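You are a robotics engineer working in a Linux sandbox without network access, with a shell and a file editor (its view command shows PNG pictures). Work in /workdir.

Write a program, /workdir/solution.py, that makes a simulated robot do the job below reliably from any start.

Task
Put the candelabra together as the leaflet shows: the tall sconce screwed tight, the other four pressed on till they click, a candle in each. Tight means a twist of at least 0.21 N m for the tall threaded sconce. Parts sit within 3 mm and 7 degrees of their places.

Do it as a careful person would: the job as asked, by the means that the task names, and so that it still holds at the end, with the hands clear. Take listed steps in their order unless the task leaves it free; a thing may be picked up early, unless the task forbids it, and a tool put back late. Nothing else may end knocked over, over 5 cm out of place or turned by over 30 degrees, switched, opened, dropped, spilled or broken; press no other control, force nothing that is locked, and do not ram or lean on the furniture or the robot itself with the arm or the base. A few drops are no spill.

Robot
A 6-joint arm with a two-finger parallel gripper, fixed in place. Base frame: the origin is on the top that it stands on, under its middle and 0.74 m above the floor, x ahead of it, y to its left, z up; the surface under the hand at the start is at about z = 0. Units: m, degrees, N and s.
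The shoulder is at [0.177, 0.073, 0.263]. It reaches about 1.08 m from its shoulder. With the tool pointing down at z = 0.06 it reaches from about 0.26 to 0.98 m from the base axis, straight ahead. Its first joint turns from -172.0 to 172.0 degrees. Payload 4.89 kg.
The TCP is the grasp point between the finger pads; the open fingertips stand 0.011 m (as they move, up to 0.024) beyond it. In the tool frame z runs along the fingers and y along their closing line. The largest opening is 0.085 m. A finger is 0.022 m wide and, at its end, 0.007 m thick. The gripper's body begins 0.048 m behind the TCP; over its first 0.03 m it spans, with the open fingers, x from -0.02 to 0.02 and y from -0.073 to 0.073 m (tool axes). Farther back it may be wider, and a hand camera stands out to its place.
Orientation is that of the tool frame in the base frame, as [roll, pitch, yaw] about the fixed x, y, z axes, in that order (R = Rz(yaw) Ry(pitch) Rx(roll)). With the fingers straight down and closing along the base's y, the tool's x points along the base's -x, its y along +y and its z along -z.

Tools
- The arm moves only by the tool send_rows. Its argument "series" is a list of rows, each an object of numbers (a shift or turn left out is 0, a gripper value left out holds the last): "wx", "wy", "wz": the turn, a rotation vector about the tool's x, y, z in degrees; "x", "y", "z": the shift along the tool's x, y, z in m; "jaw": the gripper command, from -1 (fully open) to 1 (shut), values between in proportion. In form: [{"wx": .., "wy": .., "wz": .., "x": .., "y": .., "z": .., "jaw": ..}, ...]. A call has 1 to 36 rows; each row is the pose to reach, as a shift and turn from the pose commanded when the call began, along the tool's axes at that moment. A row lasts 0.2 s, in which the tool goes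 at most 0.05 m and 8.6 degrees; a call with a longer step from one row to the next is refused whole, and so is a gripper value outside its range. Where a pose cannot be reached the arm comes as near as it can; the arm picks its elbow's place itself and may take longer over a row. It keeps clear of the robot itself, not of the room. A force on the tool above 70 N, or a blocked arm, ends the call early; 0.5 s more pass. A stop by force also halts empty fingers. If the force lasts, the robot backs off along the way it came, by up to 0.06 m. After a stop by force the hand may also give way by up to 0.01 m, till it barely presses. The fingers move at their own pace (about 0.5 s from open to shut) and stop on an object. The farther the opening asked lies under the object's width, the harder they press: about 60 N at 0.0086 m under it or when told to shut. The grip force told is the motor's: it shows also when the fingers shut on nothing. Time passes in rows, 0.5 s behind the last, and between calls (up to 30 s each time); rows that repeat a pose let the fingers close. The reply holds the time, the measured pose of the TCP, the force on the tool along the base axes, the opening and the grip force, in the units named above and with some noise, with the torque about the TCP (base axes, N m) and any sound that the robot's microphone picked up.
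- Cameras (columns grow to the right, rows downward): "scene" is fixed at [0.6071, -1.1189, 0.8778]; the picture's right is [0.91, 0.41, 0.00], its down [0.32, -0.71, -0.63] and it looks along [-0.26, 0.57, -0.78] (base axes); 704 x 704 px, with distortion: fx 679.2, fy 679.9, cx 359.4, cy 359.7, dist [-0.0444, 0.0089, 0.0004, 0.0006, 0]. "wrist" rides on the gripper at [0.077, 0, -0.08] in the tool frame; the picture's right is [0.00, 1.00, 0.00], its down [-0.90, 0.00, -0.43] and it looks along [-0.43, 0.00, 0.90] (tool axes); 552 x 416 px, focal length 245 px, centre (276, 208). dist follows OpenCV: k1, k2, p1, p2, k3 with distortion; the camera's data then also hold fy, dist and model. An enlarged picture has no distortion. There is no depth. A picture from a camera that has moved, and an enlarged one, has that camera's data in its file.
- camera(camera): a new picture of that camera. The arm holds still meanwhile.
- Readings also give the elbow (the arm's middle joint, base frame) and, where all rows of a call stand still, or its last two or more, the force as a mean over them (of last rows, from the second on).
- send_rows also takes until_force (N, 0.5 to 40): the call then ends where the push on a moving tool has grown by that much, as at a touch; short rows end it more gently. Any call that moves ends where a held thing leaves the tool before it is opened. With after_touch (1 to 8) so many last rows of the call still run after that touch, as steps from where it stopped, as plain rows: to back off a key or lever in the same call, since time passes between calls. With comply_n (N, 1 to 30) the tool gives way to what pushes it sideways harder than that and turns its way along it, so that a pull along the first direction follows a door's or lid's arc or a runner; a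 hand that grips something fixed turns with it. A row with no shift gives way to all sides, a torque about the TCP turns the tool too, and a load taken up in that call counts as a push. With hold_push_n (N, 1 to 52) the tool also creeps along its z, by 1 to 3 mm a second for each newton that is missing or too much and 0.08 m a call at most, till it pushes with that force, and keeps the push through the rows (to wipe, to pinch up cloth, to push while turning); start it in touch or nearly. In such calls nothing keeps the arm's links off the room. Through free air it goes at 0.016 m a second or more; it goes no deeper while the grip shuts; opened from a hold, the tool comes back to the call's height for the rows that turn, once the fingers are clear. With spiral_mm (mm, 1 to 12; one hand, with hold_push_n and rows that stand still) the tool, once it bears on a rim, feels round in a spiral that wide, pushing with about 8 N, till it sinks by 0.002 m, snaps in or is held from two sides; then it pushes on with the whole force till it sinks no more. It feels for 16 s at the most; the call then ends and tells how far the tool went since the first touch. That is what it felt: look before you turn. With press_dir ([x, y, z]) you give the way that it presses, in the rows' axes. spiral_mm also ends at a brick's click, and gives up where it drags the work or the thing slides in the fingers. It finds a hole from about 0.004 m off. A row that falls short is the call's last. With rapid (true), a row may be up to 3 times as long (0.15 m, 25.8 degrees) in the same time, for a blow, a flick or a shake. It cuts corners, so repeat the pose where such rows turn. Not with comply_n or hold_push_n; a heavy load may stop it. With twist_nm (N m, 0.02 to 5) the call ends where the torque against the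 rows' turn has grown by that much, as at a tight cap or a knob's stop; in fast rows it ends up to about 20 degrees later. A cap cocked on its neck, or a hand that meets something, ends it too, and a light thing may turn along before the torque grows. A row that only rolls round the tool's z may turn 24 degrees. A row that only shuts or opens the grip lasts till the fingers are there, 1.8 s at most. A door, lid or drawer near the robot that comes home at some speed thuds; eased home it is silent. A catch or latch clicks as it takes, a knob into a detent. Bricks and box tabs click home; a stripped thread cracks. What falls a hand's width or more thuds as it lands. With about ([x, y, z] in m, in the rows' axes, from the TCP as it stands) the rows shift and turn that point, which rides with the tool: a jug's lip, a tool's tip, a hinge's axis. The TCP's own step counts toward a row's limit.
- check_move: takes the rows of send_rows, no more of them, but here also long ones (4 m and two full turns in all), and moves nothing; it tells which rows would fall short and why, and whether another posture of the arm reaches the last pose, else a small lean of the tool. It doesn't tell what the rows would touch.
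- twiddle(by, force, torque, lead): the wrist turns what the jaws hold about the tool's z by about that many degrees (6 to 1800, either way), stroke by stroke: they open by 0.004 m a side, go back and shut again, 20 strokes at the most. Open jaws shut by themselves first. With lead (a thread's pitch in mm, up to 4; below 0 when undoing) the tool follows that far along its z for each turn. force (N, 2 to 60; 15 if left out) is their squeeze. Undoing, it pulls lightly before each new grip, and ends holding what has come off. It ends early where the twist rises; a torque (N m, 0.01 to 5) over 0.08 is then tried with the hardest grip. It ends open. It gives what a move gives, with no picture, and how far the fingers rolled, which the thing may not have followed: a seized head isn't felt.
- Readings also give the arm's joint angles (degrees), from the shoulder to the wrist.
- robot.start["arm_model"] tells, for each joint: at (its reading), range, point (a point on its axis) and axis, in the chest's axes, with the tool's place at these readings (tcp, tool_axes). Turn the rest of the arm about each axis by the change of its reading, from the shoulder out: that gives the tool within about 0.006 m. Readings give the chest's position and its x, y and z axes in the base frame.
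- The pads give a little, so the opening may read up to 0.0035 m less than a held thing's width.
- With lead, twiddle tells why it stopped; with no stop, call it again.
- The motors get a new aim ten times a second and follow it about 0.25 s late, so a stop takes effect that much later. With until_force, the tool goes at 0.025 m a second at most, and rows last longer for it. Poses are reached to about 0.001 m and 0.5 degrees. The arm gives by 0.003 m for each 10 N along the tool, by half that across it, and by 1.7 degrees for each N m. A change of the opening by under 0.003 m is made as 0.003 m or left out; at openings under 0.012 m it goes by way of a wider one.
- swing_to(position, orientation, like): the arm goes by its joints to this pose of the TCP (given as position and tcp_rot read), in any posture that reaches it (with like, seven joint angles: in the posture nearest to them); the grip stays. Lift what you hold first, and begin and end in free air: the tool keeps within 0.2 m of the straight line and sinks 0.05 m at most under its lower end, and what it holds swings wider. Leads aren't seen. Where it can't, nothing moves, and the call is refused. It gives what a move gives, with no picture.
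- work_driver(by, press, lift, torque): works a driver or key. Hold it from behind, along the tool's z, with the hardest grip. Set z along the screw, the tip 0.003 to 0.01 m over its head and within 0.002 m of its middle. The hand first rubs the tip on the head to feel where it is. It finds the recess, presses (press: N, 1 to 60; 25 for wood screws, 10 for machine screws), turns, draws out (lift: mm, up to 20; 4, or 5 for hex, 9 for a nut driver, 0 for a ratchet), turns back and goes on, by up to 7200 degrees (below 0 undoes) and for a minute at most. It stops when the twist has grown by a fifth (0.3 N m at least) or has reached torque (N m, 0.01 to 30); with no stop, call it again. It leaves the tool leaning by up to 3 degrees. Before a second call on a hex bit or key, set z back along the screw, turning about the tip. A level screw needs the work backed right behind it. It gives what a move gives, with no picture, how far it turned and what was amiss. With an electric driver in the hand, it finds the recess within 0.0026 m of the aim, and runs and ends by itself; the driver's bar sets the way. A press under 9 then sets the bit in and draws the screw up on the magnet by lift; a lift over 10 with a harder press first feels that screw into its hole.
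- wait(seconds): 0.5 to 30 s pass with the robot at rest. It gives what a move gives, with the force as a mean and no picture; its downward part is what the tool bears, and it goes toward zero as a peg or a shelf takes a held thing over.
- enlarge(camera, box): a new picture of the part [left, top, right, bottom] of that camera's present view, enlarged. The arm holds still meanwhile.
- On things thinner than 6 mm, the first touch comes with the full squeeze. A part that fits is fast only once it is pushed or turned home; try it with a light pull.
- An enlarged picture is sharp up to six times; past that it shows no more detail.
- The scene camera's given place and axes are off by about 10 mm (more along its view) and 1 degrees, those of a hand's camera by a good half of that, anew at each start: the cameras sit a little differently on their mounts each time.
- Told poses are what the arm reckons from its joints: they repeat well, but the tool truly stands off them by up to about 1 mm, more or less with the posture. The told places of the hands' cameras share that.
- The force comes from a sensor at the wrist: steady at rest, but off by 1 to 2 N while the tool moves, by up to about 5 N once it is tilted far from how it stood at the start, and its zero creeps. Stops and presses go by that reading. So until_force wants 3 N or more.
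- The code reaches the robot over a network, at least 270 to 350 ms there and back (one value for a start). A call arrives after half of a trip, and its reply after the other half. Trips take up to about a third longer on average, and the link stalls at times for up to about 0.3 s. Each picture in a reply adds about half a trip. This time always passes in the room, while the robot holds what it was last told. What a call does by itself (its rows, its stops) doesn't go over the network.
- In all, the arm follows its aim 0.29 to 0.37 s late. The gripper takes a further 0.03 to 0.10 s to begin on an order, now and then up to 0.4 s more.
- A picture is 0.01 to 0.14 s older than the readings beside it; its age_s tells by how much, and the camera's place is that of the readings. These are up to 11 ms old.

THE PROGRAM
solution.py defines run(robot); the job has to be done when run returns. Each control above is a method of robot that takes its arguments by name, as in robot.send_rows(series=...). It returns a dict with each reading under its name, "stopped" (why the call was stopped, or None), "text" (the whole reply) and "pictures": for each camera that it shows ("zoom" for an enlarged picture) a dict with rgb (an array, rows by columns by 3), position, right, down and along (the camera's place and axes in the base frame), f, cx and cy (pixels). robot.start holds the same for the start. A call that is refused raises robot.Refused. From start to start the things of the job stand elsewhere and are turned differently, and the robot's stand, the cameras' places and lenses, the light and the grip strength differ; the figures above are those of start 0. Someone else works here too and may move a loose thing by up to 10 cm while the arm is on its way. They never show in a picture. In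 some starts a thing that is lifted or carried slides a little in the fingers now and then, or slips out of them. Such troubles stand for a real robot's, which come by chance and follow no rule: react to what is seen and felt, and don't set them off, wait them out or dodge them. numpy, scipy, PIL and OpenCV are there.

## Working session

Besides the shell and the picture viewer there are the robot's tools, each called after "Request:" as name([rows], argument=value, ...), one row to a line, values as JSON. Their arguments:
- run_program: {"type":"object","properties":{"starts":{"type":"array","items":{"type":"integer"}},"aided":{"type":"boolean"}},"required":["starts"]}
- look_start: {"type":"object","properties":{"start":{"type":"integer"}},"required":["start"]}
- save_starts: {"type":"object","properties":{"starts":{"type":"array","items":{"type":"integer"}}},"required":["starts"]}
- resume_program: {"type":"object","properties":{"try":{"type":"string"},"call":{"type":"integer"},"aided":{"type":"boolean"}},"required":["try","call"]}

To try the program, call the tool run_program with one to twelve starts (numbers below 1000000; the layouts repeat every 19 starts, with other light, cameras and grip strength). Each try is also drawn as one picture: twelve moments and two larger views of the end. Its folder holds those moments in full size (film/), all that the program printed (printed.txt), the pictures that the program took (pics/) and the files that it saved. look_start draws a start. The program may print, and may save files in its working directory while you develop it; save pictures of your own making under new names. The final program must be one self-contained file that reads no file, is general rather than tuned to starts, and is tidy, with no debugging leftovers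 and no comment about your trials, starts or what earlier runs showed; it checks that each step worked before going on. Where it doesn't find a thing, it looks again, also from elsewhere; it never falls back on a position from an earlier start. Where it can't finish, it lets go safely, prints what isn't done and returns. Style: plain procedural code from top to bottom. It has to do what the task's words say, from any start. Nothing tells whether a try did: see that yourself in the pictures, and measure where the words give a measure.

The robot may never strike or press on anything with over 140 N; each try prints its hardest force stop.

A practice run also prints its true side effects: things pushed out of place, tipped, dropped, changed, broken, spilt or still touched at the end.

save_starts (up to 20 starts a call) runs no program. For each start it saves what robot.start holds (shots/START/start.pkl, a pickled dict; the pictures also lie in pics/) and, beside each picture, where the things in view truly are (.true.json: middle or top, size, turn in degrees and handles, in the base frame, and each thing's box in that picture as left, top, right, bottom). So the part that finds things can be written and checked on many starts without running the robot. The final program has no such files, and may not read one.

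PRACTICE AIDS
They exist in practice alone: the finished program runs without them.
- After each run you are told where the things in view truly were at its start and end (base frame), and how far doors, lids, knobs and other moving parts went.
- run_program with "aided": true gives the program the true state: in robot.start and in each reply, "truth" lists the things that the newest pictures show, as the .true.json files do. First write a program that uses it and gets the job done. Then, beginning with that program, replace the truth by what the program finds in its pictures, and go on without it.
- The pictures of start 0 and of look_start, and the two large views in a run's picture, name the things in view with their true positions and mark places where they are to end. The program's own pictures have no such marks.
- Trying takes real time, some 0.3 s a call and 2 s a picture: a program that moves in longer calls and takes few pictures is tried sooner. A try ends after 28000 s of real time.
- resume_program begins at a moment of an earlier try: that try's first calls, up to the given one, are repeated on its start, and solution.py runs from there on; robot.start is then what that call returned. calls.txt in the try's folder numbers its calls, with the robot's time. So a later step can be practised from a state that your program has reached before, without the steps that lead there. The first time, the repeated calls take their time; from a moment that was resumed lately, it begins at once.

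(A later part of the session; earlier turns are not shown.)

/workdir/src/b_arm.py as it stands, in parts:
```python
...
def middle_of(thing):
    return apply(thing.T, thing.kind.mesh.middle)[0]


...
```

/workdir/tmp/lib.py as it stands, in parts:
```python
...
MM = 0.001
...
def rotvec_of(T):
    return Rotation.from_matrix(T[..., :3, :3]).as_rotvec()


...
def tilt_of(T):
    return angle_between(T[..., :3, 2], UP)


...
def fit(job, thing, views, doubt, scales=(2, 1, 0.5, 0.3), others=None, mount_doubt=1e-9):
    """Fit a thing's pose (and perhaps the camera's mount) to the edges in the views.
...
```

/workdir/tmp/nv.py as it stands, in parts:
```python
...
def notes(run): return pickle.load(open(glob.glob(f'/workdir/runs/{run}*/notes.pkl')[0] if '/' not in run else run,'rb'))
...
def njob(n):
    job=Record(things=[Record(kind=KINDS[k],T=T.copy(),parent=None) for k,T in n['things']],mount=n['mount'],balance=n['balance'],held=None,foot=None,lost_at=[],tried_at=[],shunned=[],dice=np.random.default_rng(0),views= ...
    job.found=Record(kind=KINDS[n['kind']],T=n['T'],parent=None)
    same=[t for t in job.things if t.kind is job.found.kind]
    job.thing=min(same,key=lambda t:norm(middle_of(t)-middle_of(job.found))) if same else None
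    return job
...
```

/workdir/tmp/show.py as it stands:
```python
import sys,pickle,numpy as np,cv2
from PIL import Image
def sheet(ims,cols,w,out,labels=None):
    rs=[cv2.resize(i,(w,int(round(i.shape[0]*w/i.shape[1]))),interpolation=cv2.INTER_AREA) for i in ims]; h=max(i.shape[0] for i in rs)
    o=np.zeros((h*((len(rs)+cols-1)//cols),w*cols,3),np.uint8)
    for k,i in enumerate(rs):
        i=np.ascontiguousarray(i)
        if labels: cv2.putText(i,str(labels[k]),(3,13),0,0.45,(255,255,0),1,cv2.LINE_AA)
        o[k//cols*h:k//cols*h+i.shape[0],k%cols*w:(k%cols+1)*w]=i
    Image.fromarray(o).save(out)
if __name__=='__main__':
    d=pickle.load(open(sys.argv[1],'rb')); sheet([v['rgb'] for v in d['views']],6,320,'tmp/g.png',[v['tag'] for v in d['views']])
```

```bash
cd /workdir; grep -n '^#' runs/033_start50/trace.txt | tail -60; cat tmp/p6.py tmp/p1.py tmp/ed.py
```

```text
14:# 0 [24] 77s survey board at [ 294.2 -551.7   17.9] tilt 0.0 yaw 90.0 m0.72 s0.36 [('stand', [5.0, -59.0, 199.0], 0), ('board', [294.0, -552.0, 18.0], 0), ('leaflet', [45.0, -584.0, 137.0], 28), ('candle', [379.0, -337.0, 68.0], 0), ('candle', [379.0, -277.0, 68.0], 0), ('candle', [379.0, -217.0, 68.0], 0), ('candle', [314.0, -307.0, 68.0], 0), ('candle', [314.0, -247.0, 68.0], 0), ('drip sconce', [412.0, -785.0, 24.0], 1), ('drip sconce', [329.0, -872.0, 25.0], 1), ('bead', [330.0, -747.0, 23.0], 1), ('foot', [319.0, -551.0, 70.0], 0), ('drip sconce', [399.0, -669.0, 25.0], 1), ('drip sconce', [496.0, -893.0, 16.0], 1), ('long arm', [176.0, -806.0, 19.0], 1), ('tall sconce', [353.0, -410.0, 23.0], 89), ('short arm', [167.0, -280.0, 9.0], 5)] err [-0.8 -1.7 -0.1] ttilt 0 tyaw 90.0
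25:# 1 [42] 120s foot foot at [ 320.4 -550.3   69.3] tilt 0.0 yaw 0.1 m0.70 s0.57 [-2.9  0.4  9.1] err [ 0.4 -0.3  0.3] ttilt 0 tyaw 90.0
26:# 2 [42] 120s place foot at [ 320.4 -550.3   69.3] tilt 0.0 yaw 0.1 m0.00 s0.00 True
27:## checkpoint 1 after call 42, 120 s, cpu 36
31:# 3 [47] 135s locate long arm at [ 177.7 -805.5   19.7] tilt 0.4 yaw 89.5 m0.83 s1.00 2 err [ 0.7 -0.5  1.7] ttilt 0 tyaw 89.0
32:# 4 [47] 135s rested long arm at [ 177.6 -805.6   17.5] tilt 0.0 yaw 89.3 m0.00 s0.00 2.2 err [ 0.6 -0.6 -0.5] ttilt 0 tyaw 89.0
35:# 5 [50] 147s second long arm at [ 177.4 -805.8   17.5] tilt 0.2 yaw -90.4 m0.71 s0.86 [-0.1 -0.2  0. ] err [ 0.4 -0.8 -0.5] ttilt 0 tyaw 89.0
53:# 6 [76] 221s foot foot at [ 320.4 -550.4   68.8] tilt 0.0 yaw 0.3 m0.69 s0.61 [-3.1  0.3  9.3] err [ 0.4 -0.4 -0.2] ttilt 0 tyaw 90.0
54:# 7 [76] 221s place foot at [ 320.4 -550.4   68.8] tilt 0.0 yaw 0.3 m0.00 s0.00 True
58:# 8 [82] 235s locate long arm at [ 160.7 -806.4   12.6] tilt 29.5 yaw 90.2 m0.83 s0.97 20 err [ 0.7 -0.4 -0.4] ttilt 28 tyaw 90.0
59:# 9 [82] 235s rested long arm at [ 160.4 -806.1   13.8] tilt 29.5 yaw 90.2 m0.00 s0.00 -1.2 err [ 0.4 -0.1  0.8] ttilt 28 tyaw 90.0
75:# 10 [106] 303s foot foot at [ 320.4 -550.4   68.9] tilt 0.0 yaw -0.0 m0.72 s0.63 [-2.9  0.4  9.2] err [ 0.4 -0.4 -0.1] ttilt 0 tyaw 90.0
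76:# 11 [106] 303s place foot at [ 320.4 -550.4   68.9] tilt 0.0 yaw -0.0 m0.00 s0.00 True
81:# 12 [113] 322s locate long arm at [ 160.4 -806.6   14.3] tilt 29.2 yaw 90.1 m0.83 s1.00 2 err [ 0.4 -0.6  1.3] ttilt 28 tyaw 90.0
82:# 13 [113] 322s rested long arm at [ 160.4 -806.5   13.4] tilt 29.2 yaw 90.1 m0.00 s0.00 0.9 err [ 0.4 -0.5  0.4] ttilt 28 tyaw 90.0
97:# 14 [136] 380s foot foot at [ 320.5 -550.4   68.8] tilt 0.0 yaw 0.3 m0.70 s0.63 [-3.1  0.1  9.3] err [ 0.5 -0.4 -0.2] ttilt 0 tyaw 90.0
98:# 15 [136] 380s place foot at [ 320.5 -550.4   68.8] tilt 0.0 yaw 0.3 m0.00 s0.00 True
102:# 16 [142] 392s locate long arm at [ 160.3 -806.6   13.4] tilt 29.0 yaw 90.3 m0.82 s0.97 2 err [ 0.3 -0.6  0.4] ttilt 28 tyaw 90.0
103:# 17 [142] 392s rested long arm at [ 160.3 -806.6   13.4] tilt 29.0 yaw 90.3 m0.00 s0.00 0.1 err [ 0.3 -0.6  0.4] ttilt 28 tyaw 90.0
117:# 18 [164] 452s foot foot at [ 320.4 -550.4   68.7] tilt 0.0 yaw -0.4 m0.69 s0.58 [-2.9  0.1  9.6] err [ 0.4 -0.4 -0.3] ttilt 0 tyaw 90.0
118:# 19 [164] 452s place foot at [ 320.4 -550.4   68.7] tilt 0.0 yaw -0.4 m0.00 s0.00 True
122:# 20 [170] 467s locate long arm at [ 160.3 -806.4   13.1] tilt 28.9 yaw 90.2 m0.80 s1.00 2 err [ 0.3 -0.4  0.1] ttilt 28 tyaw 90.0
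123:# 21 [170] 467s rested long arm at [ 160.4 -806.3   13.5] tilt 28.9 yaw 90.2 m0.00 s0.00 -0.4 err [ 0.4 -0.3  0.5] ttilt 28 tyaw 90.0
138:# 22 [193] 529s foot foot at [ 320.4 -550.5   68.9] tilt 0.0 yaw 0.2 m0.70 s0.59 [-2.9  0.3  9.2] err [ 0.4 -0.5 -0.1] ttilt 0 tyaw 90.0
139:# 23 [193] 529s place foot at [ 320.4 -550.5   68.9] tilt 0.0 yaw 0.2 m0.00 s0.00 True
143:# 24 [199] 544s locate long arm at [ 160.1 -806.7   12.5] tilt 28.5 yaw 90.2 m0.84 s0.98 2 err [ 0.1 -0.7 -0.5] ttilt 28 tyaw 90.0
144:# 25 [199] 544s rested long arm at [ 160.3 -806.5   13.5] tilt 28.5 yaw 90.2 m0.00 s0.00 -1.0 err [ 0.3 -0.5  0.5] ttilt 28 tyaw 90.0
159:# 26 [222] 606s foot foot at [ 320.5 -550.5   69.1] tilt 0.0 yaw 0.1 m0.71 s0.60 [-3.1  0.3  9.3] err [ 0.5 -0.5  0.1] ttilt 0 tyaw 90.0
160:# 27 [222] 606s place foot at [ 320.5 -550.5   69.1] tilt 0.0 yaw 0.1 m0.00 s0.00 True
164:# 28 [228] 624s locate long arm at [ 160.3 -806.4   13.5] tilt 29.0 yaw 90.2 m0.84 s0.98 2 err [ 0.3 -0.4  0.5] ttilt 28 tyaw 90.0
165:# 29 [228] 624s rested long arm at [ 160.3 -806.4   13.6] tilt 29.0 yaw 90.2 m0.00 s0.00 -0.1 err [ 0.3 -0.4  0.6] ttilt 28 tyaw 90.0
180:# 30 [251] 682s foot foot at [ 320.5 -550.5   68.9] tilt 0.0 yaw 0.1 m0.70 s0.61 [-3.   0.2  9.4] err [ 0.5 -0.5 -0.1] ttilt 0 tyaw 90.0
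181:# 31 [251] 682s place foot at [ 320.5 -550.5   68.9] tilt 0.0 yaw 0.1 m0.00 s0.00 True
185:# 32 [257] 697s locate long arm at [ 160.7 -806.5   12.8] tilt 29.1 yaw 90.2 m0.83 s0.98 2 err [ 0.7 -0.5 -0.2] ttilt 28 tyaw 90.0
186:# 33 [257] 697s rested long arm at [ 160.6 -806.4   13.4] tilt 29.1 yaw 90.2 m0.00 s0.00 -0.6 err [ 0.6 -0.4  0.4] ttilt 28 tyaw 90.0
from dev import *
import lib
def at(job,T):
    job.reading=dict(position=T[:3,3],tcp_rot=Rotation.from_matrix(T[:3,:3]).as_euler('xyz',degrees=True),width=job.reading['width'],time_s=0)
    if job.held: job.held.T=T@job.grasp
def route(job,T,tag):
    if find_route(job,tool_pose(job),T,job.reading['width'],held_points(job)) is None: LOG.append('NOROUTE '+tag)
    at(job,T)
def take(job,part,plan):
    part.T=plan.frame; job.reading["width"]=plan.width+plan.play
    route(job,part.T@plan.grip@shift(z=-APPROACH),'pre'); at(job,part.T@plan.grip); job.held,job.grasp,job.held_width=part,inverse(plan.grip),plan.width; job.reading['width']=plan.width
    start=tool_pose(job)
    hs=np.array([0.075, 0.05, 0.03]); clear = clearance(obstacles(job), shift(z=hs) @ start, job.held_width, held_points(job)) > 2 * MM
    height=hs[np.argmax(clear) if clear.any() else -1]
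    if not clear.any(): LOG.append('NOLIFT')
    if height<0.07: LOG.append('lift%.0f'%(height/MM))
    at(job,shift(z=height)@start)
    return "t%.0f l%.0f w%.0f+%.0f"%(180-tilt_of(start),180-tilt_of(plan.grip),plan.width/MM,plan.play/MM)
def drop(job,T):
    at(job,T@inverse(job.grasp)); job.held=None; job.reading['width']+=PLAY; at(job,tool_pose(job)@shift(z=-APPROACH))

import copy
def fetch(job,seat,part0=None):
    for k in range(10):
        part=part0 or min([p for p in loose_parts(job) if p.kind is seat.kind],key=lambda p:norm(middle_of(p)-job.foot.T[:3,3]))
        plan=plan_grip(job,part,seat_places(seat))
        if plan: break
        away = {other: norm((middle_of(other) - middle_of(part))[:2]) for other in loose_parts(job)}
        for part,tilt in [(o,t) for o in sorted(away,key=away.get) if away[o]<0.15 for t in o.kind.rests]:
            plan=plan_grip(job,part,rest_places(job,part,tilt))
            if plan: break
        else: raise RuntimeError('no grip')
        d=take(job,part,plan)
        for tilt2 in part.kind.rests:
            place=best_place(job,part,rest_places(job,part,tilt2),inverse(job.grasp),job.held_width)
            if place is not None: break
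        LOG.append('%s>%d'%(part.kind.name[:4],tilt2))
        route(job,shift(z=0.03)@place@inverse(job.grasp),'aside'); drop(job,place)
    else: raise RuntimeError('loop')
    d=take(job,part,plan)
    place=best_place(job,part,seat_places(seat),inverse(job.grasp),job.held_width)
    route(job,shift(z=seat.kind.depth*MM+HOVER)@place@inverse(job.grasp),'hover '+part.kind.name); drop(job,place); part.parent=seat.on.part; seat.part=part
rng=np.random.default_rng(int(sys.argv[1]))
for s in map(int,sys.argv[2:]):
    job=loadcal(s); LOG=[]
    job.things=[t for t in job.things if t.kind is not LEAFLET]
    job.table_room,L=pickle.load(open(f'tmp/chart{s}.pkl','rb')); add_thing(job,LEAFLET,L)
    job.foot=first(job,FOOT); job.reading=dict(width=0.085); at(job,shift(0.5,-0.3,0.4)@turn('y',180)); seats=plan_seats(); seats[0].part=job.foot
    job.foot.T=foot_place(job)[0]
    for seat in seats[1:]:
        part=min([p for p in loose_parts(job) if p.kind is seat.kind],key=lambda p:norm(middle_of(p)-job.foot.T[:3,3]))
        saved=[(t,t.T.copy(),t.parent) for t in job.things]; T0=part.T.copy(); tool=tool_pose(job)
        for tries in range(200):
            spot=T0[:3,3]+rng.uniform()*(seat_pose(seat)-T0)[:3,3]+rng.normal(0,0.05,3); spot[2]=0; spot[2]=top_under(job,spot)
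            tilt=rng.choice(part.kind.rests) if part.kind is not CANDLE else 90
            T=pose(spot)@rest_poses(part.kind,tilt,rng.uniform(0,360))
            if distance_to(obstacles(job,part),apply(shift(z=0.001)@T,part.kind.mesh.corners[::3])).min()>0: break
        part.T=T; LOG=[]; t0=time.time()
        try: fetch(job,seat,part); res='ok'
        except (RuntimeError,ValueError,TypeError) as e: res='FAIL '+str(e)[:30]
        F=inverse(job.foot.T); B=inverse(first(job,BOARD).T)
        print(s,seat.kind.name,tilt,res,'%.0fs'%(time.time()-t0),LOG,'foot',(apply(F,spot)[0,:2]/MM).round(),'board',(apply(B,spot)[0,:2]/MM).round(),flush=True)
        if res!='ok': pickle.dump(([(t.kind.name,T_ if t is not part else T,t is part,bool(p)) for t,T_,p in saved],s,seats.index(seat)),open('tmp/fail_%s_%d_%d.pkl'%(sys.argv[1],s,seats.index(seat)),'wb'))
        for t,T_,p in saved: t.T,t.parent=T_,p
        job.held=None; at(job,tool)
        part.T=seat_pose(seat); part.parent=seat.on.part; seat.part=part; at(job,drawn_in(pose(job.foot.T[:3,3]*[1,1,0]+[0,0,0.35])@turn('y',180)))
from dev import *
import lib
def at(job,T):
    job.reading=dict(position=T[:3,3],tcp_rot=Rotation.from_matrix(T[:3,:3]).as_euler('xyz',degrees=True),width=job.reading['width'],time_s=0)
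    if job.held: job.held.T=T@job.grasp
def route(job,T,tag):
    if find_route(job,tool_pose(job),T,job.reading['width'],held_points(job)) is None: LOG.append('NOROUTE '+tag)
    at(job,T)
def take(job,part,plan):
    part.T=plan.frame; job.reading["width"]=plan.width+plan.play
    route(job,part.T@plan.grip@shift(z=-APPROACH),'pre'); at(job,part.T@plan.grip); job.held,job.grasp,job.held_width=part,inverse(plan.grip),plan.width; job.reading['width']=plan.width
    start=tool_pose(job)
    hs=np.array([0.075, 0.05, 0.03]); clear = clearance(obstacles(job), shift(z=hs) @ start, job.held_width, held_points(job)) > 2 * MM
    height=hs[np.argmax(clear) if clear.any() else -1]
    if not clear.any(): LOG.append('NOLIFT')
    if height<0.07: LOG.append('lift%.0f'%(height/MM))
    at(job,shift(z=height)@start)
    return "t%.0f l%.0f w%.0f+%.0f"%(180-tilt_of(start),180-tilt_of(plan.grip),plan.width/MM,plan.play/MM)
def drop(job,T):
    at(job,T@inverse(job.grasp)); job.held=None; job.reading['width']+=PLAY; at(job,tool_pose(job)@shift(z=-APPROACH))
for s in map(int,sys.argv[1:]):
    flip,s=divmod(s,100); job=loadcal(s)
    if flip: p=first(job,TALL_SCONCE); p.T=p.T@shift(z=0.042)@turn('x',180)
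    t0=time.time(); LOG=[]
    job.things=[t for t in job.things if t.kind is not LEAFLET]
    job.table_room,L=pickle.load(open(f'tmp/chart{s}.pkl','rb')); add_thing(job,LEAFLET,L)
    for t in job.things:
        if t.kind is DRIP_SCONCE and t.truth['tilt']>20: t.T=pose([*middle_of(t)[:2],t.truth['foot_top_z'][0]])@rest_poses(DRIP_SCONCE,47,0)
    job.foot=first(job,FOOT); job.reading=dict(width=0.085); at(job,shift(0.5,-0.3,0.4)@turn('y',180)); seats=plan_seats(); seats[0].part=job.foot
    try:
        for k in range(3):
            place,stays=foot_place(job)
            if stays: job.foot.T=place; LOG.append('foot stays'); break
            places = make_places(place @ turn('z', np.arange(0, 360, 90)))
            plan=plan_grip(job,job.foot,places); LOG.append('foot moves %.0f to %s'%(norm((place-job.foot.T)[:3,3])/MM,(place[:3,3]/MM).round())); LOG.append(take(job,job.foot,plan)); drop(job,place)
        for seat in seats[1:]:
            for k in range(10):
                part=min([p for p in loose_parts(job) if p.kind is seat.kind],key=lambda p:norm(middle_of(p)-job.foot.T[:3,3]))
                t1=time.time(); plan=plan_grip(job,part,seat_places(seat))
                if plan: break
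                away = {other: norm((middle_of(other) - middle_of(part))[:2]) for other in loose_parts(job)}
                for part,tilt in [(o,t) for o in sorted(away,key=away.get) if away[o]<0.15 for t in o.kind.rests]:
                    plan=plan_grip(job,part,rest_places(job,part,tilt))
                    if plan: break
                else: raise RuntimeError('no grip '+seat.kind.name)
                d=take(job,part,plan)
                for tilt2 in part.kind.rests:
                    place=best_place(job,part,rest_places(job,part,tilt2),inverse(job.grasp),job.held_width)
                    if place is not None: break
                LOG.append('%s aside(%s ->%d %.1fs)'%(part.kind.name[:5],d,tilt2,time.time()-t1))
                route(job,shift(z=0.03)@place@inverse(job.grasp),'aside'); drop(job,place)
            d=take(job,part,plan)
            if not d.startswith('t0 l0'): LOG.append(part.kind.name[:5]+' '+d)
            place=best_place(job,part,seat_places(seat),inverse(job.grasp),job.held_width)
            route(job,shift(z=seat.kind.depth*MM+HOVER)@place@inverse(job.grasp),'hover '+part.kind.name); drop(job,place); part.parent=seat.on.part; seat.part=part
    except (RuntimeError,ValueError) as e: LOG.append('FAIL '+str(e)[:40])
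    print(s+100*flip,'%.0fs'%(time.time()-t0),'; '.join(LOG),flush=True)
def edit(p,*pairs):
    p='/workdir/src/'+p; s=open(p).read()
    for a,b in pairs:
        assert s.count(a)==1,(p,a,s.count(a))
        s=s.replace(a,b)
    open(p,'w').write(s)
def between(p,a,b,new):
    p='/workdir/src/'+p; s=open(p).read(); i=s.index(a); j=s.index(b,i) if b else len(s)
    open(p,'w').write(s[:i]+new+s[j:])
```

```bash
cd /workdir/tmp; cd ..; python3 tmp/nv.py 033_start43 3 520 36 40 48 51 55 63; sed -n 30,52p runs/033_start50/trace.txt
```

```text
  46  134.7 send n15   -> p[ 156.1 -789.8  299.2] r[179.8  -0.1 140. ] f[ 0.4 -0.2 -0.2] t[0.04, 0.05, 0.0] w85.2 g0  
# 3 [47] 135s locate long arm at [ 177.7 -805.5   19.7] tilt 0.4 yaw 89.5 m0.83 s1.00 2 err [ 0.7 -0.5  1.7] ttilt 0 tyaw 89.0
# 4 [47] 135s rested long arm at [ 177.6 -805.6   17.5] tilt 0.0 yaw 89.3 m0.00 s0.00 2.2 err [ 0.6 -0.6 -0.5] ttilt 0 tyaw 89.0
  48  143.8 send n1  jaw0.25 -> p[ 156.1 -789.8  299.1] r[179.8  -0.1 139.9] f[ 0.5 -0.3 -0.1] t[0.06, 0.07, 0.0] w32.4 g0  
  49  146.8 send n10   -> p[ 194.5 -805.9  112.3] r[-169.8    0.    89.1] f[-0.1 -0.2  0.2] t[0.03, -0.04, 0.0] w32.4 g0  
# 5 [50] 147s second long arm at [ 177.4 -805.8   17.5] tilt 0.2 yaw -90.4 m0.71 s0.86 [-0.1 -0.2  0. ] err [ 0.4 -0.8 -0.5] ttilt 0 tyaw 89.0
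  51  148.9 send n3   -> p[ 194.4 -805.9  112.8] r[-170.1    0.4   89.7] f[-0.3 -0.5  0.5] t[0.06, -0.07, -0.02] w32.4 g0  
  52  153.3 send n17 {'until_force': 6}  -> p[ 181.6 -805.6   39.2] r[-170.1    0.4   89.7] f[ 0.2 -0.3  0.4] t[0.05, 0.02, 0.0] w32.4 g0  
  53  154.9 send n1  jaw1.00 -> p[ 181.6 -806.7   42. ] r[-170.1    0.5   89.7] f[ 0.9 -0.2  4. ] t[0.12, 0.01, -0.03] w0.0 g44  
  54  156.7 send n1  jaw0.81 -> p[ 181.3 -806.7   43.1] r[-170.     0.4   89.7] f[-0.3 -0.6  1.9] t[0.1, 0.05, -0.03] w7.9 g1  
  55  161.1 send n17 {'until_force': 10}  -> p[ 194.5 -805.8  113.4] r[-170.1    0.4   89.7] f[ 0.3 -0.3 -0.5] t[0.01, 0.04, -0.02] w7.9 g0  
  56  165.1 send n15   -> p[ 310.2 -491.3  470.8] r[179.9   0.1  99.9] f[ 0.5 -0.3 -0.4] t[0.03, 0.05, 0.0] w7.9 g0  
  58  168.5 send n9   -> p[ 322.7 -559.1  211.6] r[179.9   0.   99.9] f[0.4 0.3 0.4] t[-0.04, 0.06, 0.01] w7.9 g0  
  60  175.0 send n25   -> p[ 322.4 -543.4  211.6] r[ 179.8    0.  -100. ] f[-0.2 -0.5  0. ] t[0.05, -0.05, -0.02] w7.9 g0  
  62  180.8 send n21   -> p[ 317.4 -546.9  211.5] r[179.9   0.1 129.8] f[0.9 0.  0.1] t[-0.01, 0.13, -0.01] w7.9 g0  
  63  185.9 send n21   -> p[ 313.3 -551.1  211.5] r[180.    0.1   0. ] f[0.3 0.4 0.1] t[-0.06, 0.05, 0.0] w7.9 g0  
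  65  190.5 send n15   -> p[ 321.2 -551.3  211.9] r[-179.7   -0.2   90. ] f[-0.1 -0.1  0. ] t[0.02, -0.02, 0.0] w7.9 g0  
  66  194.5 send n15   -> p[ 328.9 -551.2  211.7] r[180.    0.1 180. ] f[-0.2  0.2 -0.1] t[-0.04, -0.03, -0.01] w7.9 g0  
  68  200.7 send n23   -> p[ 367.6 -512.9  201. ] r[-179.9   24.8   40.1] f[-0.2 -0.5  0.1] t[0.06, -0.03, -0.02] w7.9 g0  
  70  205.0 send n14   -> p[ 367.1 -590.2  200.1] r[179.9  25.2 -40. ] f[-0.4 -0.7 -0.1] t[0.1, -0.06, -0.07] w7.9 g0  
  72  210.9 send n22   -> p[ 317.1 -589.   192.1] r[179.7 -19.5  90.4] f[ 0.7 -0.2  0.3] t[0.04, 0.08, 0.04] w7.9 g0  
  73  216.3 send n22   -> p[ 274.5 -589.8  200.1] r[-179.9   24.9 -140.2] f[ 0.9  0.1 -0.8] t[0.02, 0.06, 0.04] w7.9 g0  
  75  220.6 send n14   -> p[ 274.7 -511.9  200.1] r[179.8  24.9 139.7] f[ 0.9  0.4 -0.5] t[-0.09, 0.08, -0.04] w7.9 g0  
```

View /workdir/tmp/g.png

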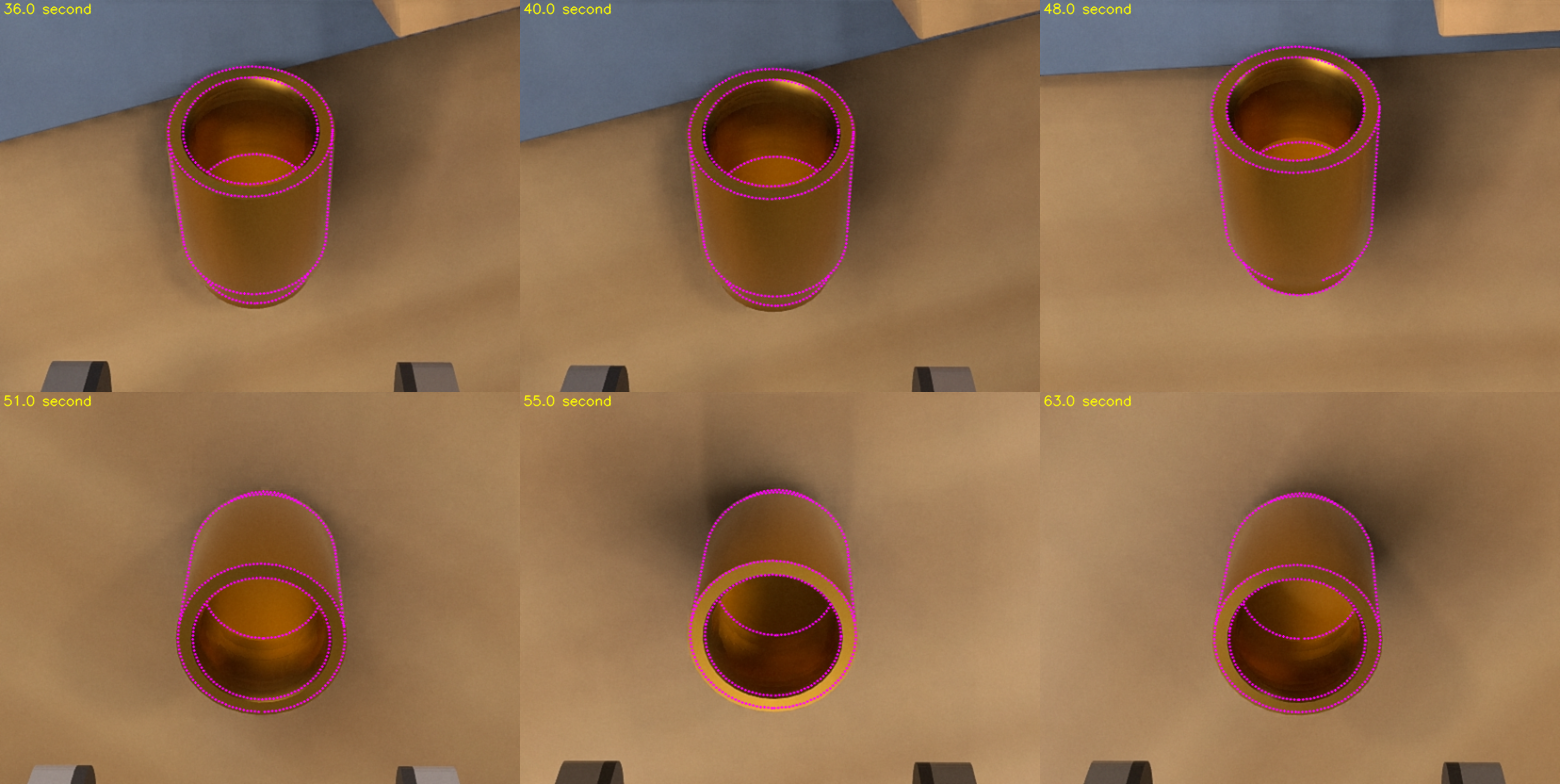

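```bash
cd /workdir; grep -n '^#' runs/033_start43/trace.txt | head -12 | cut -c1-260; for r in runs/02[5-9]* runs/03*; do echo $r $(grep -m1 ' foot foot' $r/trace.txt | cut -d' ' -f4- | cut -c1-170); done; cat tmp/dev.py
```

```text
11:# 0 [18] 54s survey board at [ 195.5 -550.4   16.8] tilt 0.0 yaw 90.0 m0.74 s0.37 [('stand', [5.0, -59.0, 199.0], 0), ('board', [196.0, -550.0, 17.0], 0), ('leaflet', [-62.0, -481.0, 136.0], 28), ('candle', [281.0, -335.0, 67.0], 0), ('candle', [281.0, -275
22:# 1 [36] 104s foot foot at [ 249.6 -582.1   72.7] tilt 0.0 yaw -17.6 m0.71 s0.64 [  3.7  -3.  -19.6] err [ 1.6 -0.1  3.7] ttilt 0 tyaw -18.0
23:# 2 [36] 104s place foot at [ 240. -540.   69.] tilt 0.0 yaw 15.0 m0.00 s0.00 False
28:# 3 [41] 116s second foot at [ 249.5 -581.8   72.7] tilt 0.1 yaw -17.7 m0.78 s0.98 [-0.1  0.3  0. ] err [1.5 0.2 3.7] ttilt 0 tyaw -18.0
47:# 4 [67] 183s foot foot at [ 239.8 -539.9   72.5] tilt 0.0 yaw 14.7 m0.68 s0.62 [  4.   -3.  -19.1] err [0.8 0.1 3.5] ttilt 0 tyaw 15.0
48:# 5 [67] 183s place foot at [ 239.8 -539.9   72.5] tilt 0.0 yaw 14.7 m0.00 s0.00 True
49:## checkpoint 1 after call 67, 183 s, cpu 29
52:# 6 [71] 193s locate long arm at [  87.3 -780.8   20.3] tilt 0.2 yaw 106.4 m0.84 s0.98 2 err [ 0.3 -0.8  2.3] ttilt 0 tyaw 106.0
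53:# 7 [71] 193s rested long arm at [  87.  -781.6   17.5] tilt 0.0 yaw 106.4 m0.00 s0.00 2.8 err [ 0.  -1.6 -0.5] ttilt 0 tyaw 106.0
56:# 8 [74] 200s second long arm at [  88.  -781.4   17.5] tilt 0.1 yaw -73.6 m0.73 s0.90 [1.  0.2 0. ] err [ 1.  -1.4 -0.5] ttilt 0 tyaw 106.0
62:# 9 [80] 216s second foot at [ 239.4 -539.8   72.5] tilt 0.0 yaw 14.7 m0.94 s0.38 [-0.4  0.1 -0. ] err [0.4 0.2 3.5] ttilt 0 tyaw 15.0
63:# 10 [81] 216s grasp long arm at [ 239.8 -539.9  202.4] tilt 0.3 yaw 14.7 m0.67 s0.69 0.67 0.72 [-0.2 -0.   1.3] err [1.8 1.1 1.4] ttilt 0 tyaw -165.0
runs/025_start16
runs/026_start16
runs/027_start0
runs/028_start16 109s foot foot at [ 429.5 -537.9 68.1] tilt 6.7 yaw -16.2 m0.66 s0.57 [-0.4 3.7 0.4] err [-0.5 0.1 0.1] ttilt 7 tyaw -106.0
runs/029_start13 120s foot foot at [ 364.7 -403.1 69.5] tilt 0.0 yaw -28.9 m0.66 s0.57 [-2.3 -1.5 5.8] err [-0.3 -1.1 0.5] ttilt 0 tyaw 151.0
runs/029_start7 103s foot foot at [ 411.1 -564.9 69.4] tilt 0.0 yaw -69.6 m0.70 s0.61 [-0.6 -0.1 4.7] err [-0.9 -0.9 0.4] ttilt 0 tyaw -160.0
runs/030_start34 108s foot foot at [621.4 175.4 69.9] tilt 0.0 yaw -50.0 m0.70 s0.59 [-0.6 -7.3 3.5] err [0.4 0.4 0.9] ttilt 0 tyaw -140.0
runs/031_start19 126s foot foot at [ 364.6 -601.6 70. ] tilt 0.0 yaw -0.8 m0.66 s0.57 [ 3. -1.1 0.7] err [-0.4 -0.6 1. ] ttilt 0 tyaw 89.0
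runs/031_start20 193s foot foot at [ 432.5 -553. 68.1] tilt 6.6 yaw 12.7 m0.66 s0.56 [ 1.2 -4.6 4.7] err [-0.5 0. 0.1] ttilt 6 tyaw 102.0
runs/031_start21 133s foot foot at [615.4 162.3 69.7] tilt 0.0 yaw 45.1 m0.70 s0.59 [5. 0.4 2.7] err [ 0.4 -0.7 0.7] ttilt 0 tyaw 45.0
runs/031_start22 121s foot foot at [ 421.6 -492.5 65.2] tilt 4.2 yaw -14.4 m0.72 s0.63 [-1.9 0.2 -6.4] err [-0.4 -0.5 0.2] ttilt 4 tyaw -15.0
runs/031_start23 117s foot foot at [ 306. -462. 69.6] tilt 0.0 yaw -8.8 m0.74 s0.66 [ 3. -1.3 -14.7] err [-0. -0. 0.6] ttilt 0 tyaw -99.0
runs/031_start24 104s foot foot at [ 248.6 -581.9 68.7] tilt 0.0 yaw -17.4 m0.72 s0.63 [ -2.3 0.4 -10.3] err [ 0.6 0.1 -0.3] ttilt 0 tyaw -18.0
runs/031_start25 126s foot foot at [ 375.1 -522.7 69.7] tilt 0.0 yaw 18.6 m0.70 s0.61 [-3.2 -1.3 2. ] err [-0.9 -0.7 0.7] ttilt 0 tyaw -71.0
runs/031_start27 118s foot foot at [ 313.8 -535.6 69.2] tilt 0.0 yaw 6.5 m0.71 s0.63 [ 5.5 -3. 12. ] err [ 0.8 -0.6 0.2] ttilt 0 tyaw 7.0
runs/031_start28 115s foot foot at [ 393.5 -570.4 69.3] tilt 0.0 yaw -25.1 m0.72 s0.64 [ 0.5 -7.4 -7.8] err [0.5 0.6 0.3] ttilt 0 tyaw -115.0
runs/031_start29 122s foot foot at [ 336.9 -529.6 69. ] tilt 0.0 yaw 17.7 m0.72 s0.62 [-2.8 -2.2 -4.3] err [0.9 0.4 0. ] ttilt 0 tyaw 108.0
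runs/031_start30 112s foot foot at [ 301. -536.9 69.1] tilt 0.0 yaw 0.2 m0.66 s0.53 [ 2.6 5.4 -1.7] err [-0. 0.1 0.1] ttilt 0 tyaw 0.0
runs/032_start42 86s foot foot at [ 307. -462. 69.2] tilt 0.0 yaw -9.1 m0.64 s0.52 [ 0.5 1.4 -6.1] err [1. 0. 0.2] ttilt 0 tyaw -99.0
runs/033_start38 101s foot foot at [ 364.5 -601. 68.9] tilt 0.0 yaw -0.9 m0.68 s0.62 [-4.7 4. 3. ] err [-0.5 0. -0.1] ttilt 0 tyaw 89.0
runs/033_start43 104s foot foot at [ 249.6 -582.1 72.7] tilt 0.0 yaw -17.6 m0.71 s0.64 [ 3.7 -3. -19.6] err [ 1.6 -0.1 3.7] ttilt 0 tyaw -18.0
runs/033_start47 108s foot foot at [ 392.6 -571.6 69.2] tilt 0.0 yaw -25.1 m0.66 s0.58 [-3.1 -3.1 -4.6] err [-0.4 -0.6 0.2] ttilt 0 tyaw -115.0
runs/033_start50 120s foot foot at [ 320.4 -550.3 69.3] tilt 0.0 yaw 0.1 m0.70 s0.57 [-2.9 0.4 9.1] err [ 0.4 -0.3 0.3] ttilt 0 tyaw 90.0
import sys,time,pickle,glob,json; sys.path.insert(0,'/workdir/tmp')
from lib import *
from show import sheet
np.set_printoptions(suppress=True,precision=2,linewidth=220)
KIND={'iron candelabra foot':FOOT,'long cross arm':LONG_ARM,'short cross arm':SHORT_ARM,'short red candle':CANDLE,'oak spacer bead':BEAD,'drip sconce':DRIP_SCONCE,'tall threaded sconce':TALL_SCONCE,'blue felt board':BOARD,'candelabra leaflet':LEAFLET}
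def as_view(v):
    return Record(tag=v['tag'],c=v.get('c'),rgb=v['rgb'],told=v['told'],hand=Record(kind=hand_kind(v['width']),T=v['tool']),f=v['f'],centre=v['centre'],smooth=cv2.GaussianBlur(v['rgb'].astype(np.float32),(0,0),0.9))
def load(s):
    f=sorted(glob.glob(f'/workdir/runs/0[12][019]_start{s}/data.pkl'))[-1]; d=pickle.load(open(f,'rb'))
    views=[as_view(v) for v in d['views']]
    ts=[]
    for grp in (d['truth'],d['tw'],d['tsc']):
        for t in (grp['things'] if isinstance(grp,dict) else grp):
            if not any(u['name']==t['name'] and norm(np.subtract(u['centre'],t['centre']))<0.005 for u in ts): ts.append(t)
    things=[Record(kind=STAND,T=pose())]
    for t in ts:
        k=KIND[t['name']]; R=turn('z',t['yaw'])
        if k is TALL_SCONCE: R=R@turn('y',90)
        T=pose(t['centre'])@R@pose(-k.mesh.middle)
        if k is CANDLE: T[2,3]=0.013
        if k is BOARD: T[2,3]=0
        things.append(Record(kind=k,T=T,truth=t))
    if not any(t.kind is BOARD for t in things): things.append(Record(kind=BOARD,T=d['B'],truth=None))
    L={9:(0.013,-0.56,90),11:(-0.081,-0.49,92),14:(0.017,-0.489,88),13:(-0.005,-0.434,87),5:(-0.085,-0.483,92),6:(0.037,-0.507,95),15:(0.425,0.399,47)}
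    if not any(t.kind is LEAFLET for t in things):
        if s in L: things.append(Record(kind=LEAFLET,T=shift(*L[s][:2])@turn('z',L[s][2]),truth=None))
        else: pass
    for t in things: t.parent=None
    return Record(things=things,mount=pose(),balance=1.0,held=None,foot=None,lost_at=[],tried_at=[],shunned=[],dice=np.random.default_rng(0),views=views,scene=d['scene'])
def draw(job,view,things,scale=1,mount=None,blockers=None):
    im=cv2.resize(view.rgb,None,fx=scale,fy=scale,interpolation=cv2.INTER_CUBIC)
    for t in things:
        _,uv,_,_=outline(view,view.told@(job.mount if mount is None else mount),t.kind.mesh,t.T,[o for o in things if o is not t] if blockers is None else blockers)
        for u in (uv+0.5)*scale-0.5: cv2.circle(im,(int(u[0]*16),int(u[1]*16)),12,(0,255,0),-1,cv2.LINE_AA,4)
    return im
def first(job,kind): return [t for t in job.things if t.kind is kind][0]
def yaw_of(T): return np.degrees(np.arctan2(T[1,0],T[0,0]))

def loadcal(s):
    job=load(s); job.mount,first(job,FOOT).T=pickle.load(open('/workdir/tmp/mounts.pkl','rb'))[s]; first(job,TALL_SCONCE).T=pickle.load(open('/workdir/tmp/tall.pkl','rb'))[s]; return job
COL={'felt':(60,90,200),'iron':(255,0,255),'paper':(0,255,255),'brass':(255,255,0),'wax':(255,0,0),'oak':(255,128,0),'bare':(150,150,150)}
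def maskim(job,v):
    im=np.zeros_like(v.rgb)
    for k,m in colour_masks(job,v).items():
        if k in COL: im[m]=COL[k]
    return im
def bal(job,s): job.balance=FELT/np.median(pickle.load(open('/workdir/tmp/cols.pkl','rb'))[s,'felt'],0)grep: runs/026_start16/trace.txt: No such file or directory
grep: runs/027_start0/trace.txt: No such file or directory
```

```bash
cd /workdir; cat > tmp/q1.py <<'E'
from nv import *
for run,k in (('033_start43',1),('033_start43',4),('033_start50',1),('031_start23',1),('031_start27',1)):
    N=notes(run); n=N[k]; job=njob(n); foot=job.thing
    print(run,k,len(job.views),'tilts',[round(180-tilt_of(v.hand.T)) for v in job.views],'f',[round(v.f) for v in job.views],'survey mount',N[0]['mount'][:3,3]/MM, np.degrees(rotvec_of(N[0]['mount'])), 'now',n['mount'][:3,3]/MM,np.degrees(rotvec_of(n['mount'])))
    T0=foot.T.copy(); m0=job.mount
    for z in (None,):
        for it in range(3):
            f=fit(job,foot,job.views,(10,10,5,0.01),(0.7,0.5,0.3),mount_doubt=0.02); foot.T=f.T; job.mount=f.mount
            print('  free',middle_of(f)/MM,f.match.round(3),f.mount[:3,3]/MM)
    for z in (0.007,0.008,0.009,0.010,0.011,0.012,0.013):
        foot.T=T0.copy(); job.mount=m0; foot.T[2,3]=z
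        f=fit(job,foot,job.views,(10,0.01,0.01,0.01),(3,2,1.2,0.7,0.7,0.5,0.3),mount_doubt=0.02)
        print('  z',z,middle_of(f)/MM,f.match.round(3),f.mount[:3,3]/MM,np.degrees(rotvec_of(f.mount)))
E
cd tmp; python3 q1.py; cd ..; python3 tmp/nv.py 033_start43 4 420 1
```

```text
033_start43 1 8 tilts [0, 0, 0, 0, 25, 25, 25, 25] f [567, 568, 567, 567, 570, 568, 567, 565] survey mount [  2.34  -4.43 -15.48] [ 0.01 -0.49 -0.07] now [  3.74  -3.   -19.63] [-0.1  -0.59 -0.2 ]
  free [ 249.6  -582.07   72.68] 0.708 [  3.93  -3.01 -19.62]
  free [ 249.6  -582.07   72.67] 0.708 [  3.93  -3.01 -19.62]
  free [ 249.6  -582.07   72.67] 0.708 [  3.94  -3.01 -19.62]
  z 0.007 [ 249.64 -582.11   67.  ] 0.536 [  3.94  -4.89 -13.9 ] [ 0.04 -0.65 -0.07]
  z 0.008 [ 249.51 -582.08   68.  ] 0.516 [  4.48  -8.58 -17.38] [-0.6  -0.76 -0.04]
  z 0.009 [ 249.52 -582.08   69.  ] 0.557 [  4.34  -6.24 -17.96] [-0.27 -0.73 -0.06]
  z 0.01 [ 249.54 -582.08   70.  ] 0.59 [  3.96  -4.2  -18.59] [ 0.   -0.64 -0.14]
  z 0.011 [ 249.56 -582.02   71.  ] 0.631 [  3.83  -4.17 -18.5 ] [-0.13 -0.61 -0.15]
  z 0.012 [ 249.58 -582.1    72.  ] 0.689 [  3.92  -3.57 -19.11] [-0.13 -0.63 -0.15]
  z 0.013 [ 249.57 -582.12   73.  ] 0.694 [  3.83  -2.77 -19.85] [-0.09 -0.61 -0.18]
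033_start43 4 8 tilts [0, 0, 0, 0, 25, 25, 25, 25] f [577, 577, 575, 575, 575, 575, 577, 575] survey mount [  2.34  -4.43 -15.48] [ 0.01 -0.49 -0.07] now [  3.98  -3.   -19.15] [-0.09 -0.66 -0.13]
  free [ 239.79 -539.89   72.48] 0.683 [  3.92  -3.01 -19.15]
  free [ 239.79 -539.89   72.48] 0.683 [  3.93  -3.01 -19.15]
  free [ 239.79 -539.89   72.49] 0.683 [  3.93  -3.01 -19.15]
  z 0.007 [ 239.83 -539.88   67.  ] 0.533 [  3.8   -4.78 -13.73] [ 0.05 -0.62 -0.2 ]
  z 0.008 [ 239.73 -539.93   68.  ] 0.522 [  4.1   -8.14 -16.99] [-0.52 -0.67 -0.13]
  z 0.009 [ 239.73 -539.95   69.  ] 0.552 [  3.94  -5.89 -17.64] [-0.21 -0.63 -0.15]
  z 0.01 [ 239.73 -539.94   70.  ] 0.58 [  3.75  -4.21 -18.29] [-0.01 -0.59 -0.19]
  z 0.011 [ 239.76 -539.93   71.  ] 0.638 [  4.04  -4.18 -18.05] [-0.15 -0.67 -0.12]
  z 0.012 [ 239.79 -539.91   72.  ] 0.682 [  4.    -3.36 -18.72] [-0.11 -0.66 -0.13]
  z 0.013 [ 239.76 -539.92   73.  ] 0.667 [  3.91  -2.57 -19.57] [-0.07 -0.64 -0.16]
033_start50 1 8 tilts [0, 0, 0, 0, 25, 25, 25, 25] f [511, 511, 509, 511, 511, 511, 511, 511] survey mount [-3.41  2.7   9.9 ] [0.57 0.03 0.09] now [-2.92  0.41  9.06] [ 0.23  0.09 -0.04]
  free [ 320.38 -550.3    69.32] 0.695 [-2.95  0.41  9.06]
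  free [ 320.38 -550.31   69.33] 0.695 [-2.94  0.42  9.06]
  free [ 320.38 -550.3    69.32] 0.695 [-2.95  0.41  9.06]
  z 0.007 [ 320.52 -550.26   67.  ] 0.577 [-2.83 -0.92 10.71] [ 0.25  0.07 -0.02]
  z 0.008 [ 320.44 -550.29   68.  ] 0.645 [-2.81 -0.52 10.22] [ 0.2   0.06 -0.01]
  z 0.009 [ 320.38 -550.33   69.  ] 0.687 [-2.9   0.17  9.29] [ 0.22  0.09 -0.03]
  z 0.01 [ 320.36 -550.35   70.  ] 0.667 [-2.89  0.92  8.63] [ 0.25  0.09 -0.03]
  z 0.011 [ 320.33 -550.38   71.  ] 0.601 [-2.93  1.98  7.99] [ 0.35  0.09 -0.02]
  z 0.012 [ 320.29 -550.4    71.99] 0.517 [-2.95  3.36  7.42] [0.52 0.09 0.  ]
  z 0.013 [ 320.26 -550.38   73.  ] 0.457 [-2.86  5.16  7.15] [0.76 0.06 0.05]
031_start23 1 2 tilts [15, 15] f [585, 587] survey mount [  3.07  -0.92 -13.04] [ 0.06 -0.04  0.42] now [  3.07  -0.92 -13.04] [ 0.06 -0.04  0.42]
  free [ 305.83 -461.72   69.06] 0.724 [ -0.42  -1.87 -14.48]
  free [ 305.86 -461.76   69.06] 0.74 [ -3.81  -2.54 -14.56]
  free [ 305.87 -461.78   69.05] 0.747 [ -5.78  -2.76 -14.57]
  z 0.007 [ 305.87 -461.16   67.  ] 0.683 [  4.67  -1.63 -12.41] [ 0.09 -0.4   1.21]
  z 0.008 [ 305.87 -461.45   68.  ] 0.711 [  4.56  -1.33 -13.29] [ 0.07 -0.4   1.23]
  z 0.009 [ 305.87 -461.72   69.  ] 0.711 [  4.51  -0.88 -14.22] [ 0.07 -0.39  1.23]
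  z 0.01 [ 305.86 -462.     70.  ] 0.712 [  4.57  -0.44 -15.15] [ 0.07 -0.41  1.25]
  z 0.011 [ 305.86 -462.27   71.  ] 0.712 [  4.41  -0.   -16.09] [ 0.06 -0.39  1.23]
  z 0.012 [ 305.86 -462.55   72.  ] 0.711 [  4.37   0.42 -17.03] [ 0.06 -0.39  1.22]
  z 0.013 [ 305.86 -462.82   73.  ] 0.712 [  4.33   0.88 -17.96] [ 0.06 -0.39  1.22]
031_start27 1 2 tilts [0, 0] f [538, 538] survey mount [ 5.75 -2.22 11.87] [-0.18 -0.26  0.43] now [ 5.75 -2.22 11.87] [-0.18 -0.26  0.43]
  free [ 313.98 -535.64   68.57] 0.776 [ 7.86 -2.54 12.99]
  free [ 313.97 -535.63   68.58] 0.781 [ 8.93 -2.47 13.04]
  free [ 313.97 -535.62   68.59] 0.778 [ 9.29 -2.55 13.04]
  z 0.007 [ 313.95 -535.6    67.  ] 0.77 [ 7.88 -3.26 14.4 ] [-0.16 -1.05  2.09]
  z 0.008 [ 313.95 -535.6    68.  ] 0.771 [ 7.9  -2.83 13.5 ] [-0.16 -1.05  2.1 ]
  z 0.009 [ 313.94 -535.6    69.  ] 0.775 [ 7.91 -2.38 12.6 ] [-0.16 -1.05  2.1 ]
  z 0.01 [ 313.94 -535.6    70.  ] 0.78 [ 7.92 -1.97 11.7 ] [-0.16 -1.06  2.12]
  z 0.011 [ 313.94 -535.6    71.  ] 0.78 [ 7.91 -1.53 10.79] [-0.16 -1.05  2.1 ]
  z 0.012 [ 313.93 -535.6    72.  ] 0.78 [ 7.94 -1.11  9.89] [-0.16 -1.06  2.12]
  z 0.013 [ 313.93 -535.6    73.  ] 0.781 [ 7.93 -0.67  8.99] [-0.16 -1.06  2.12]
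```

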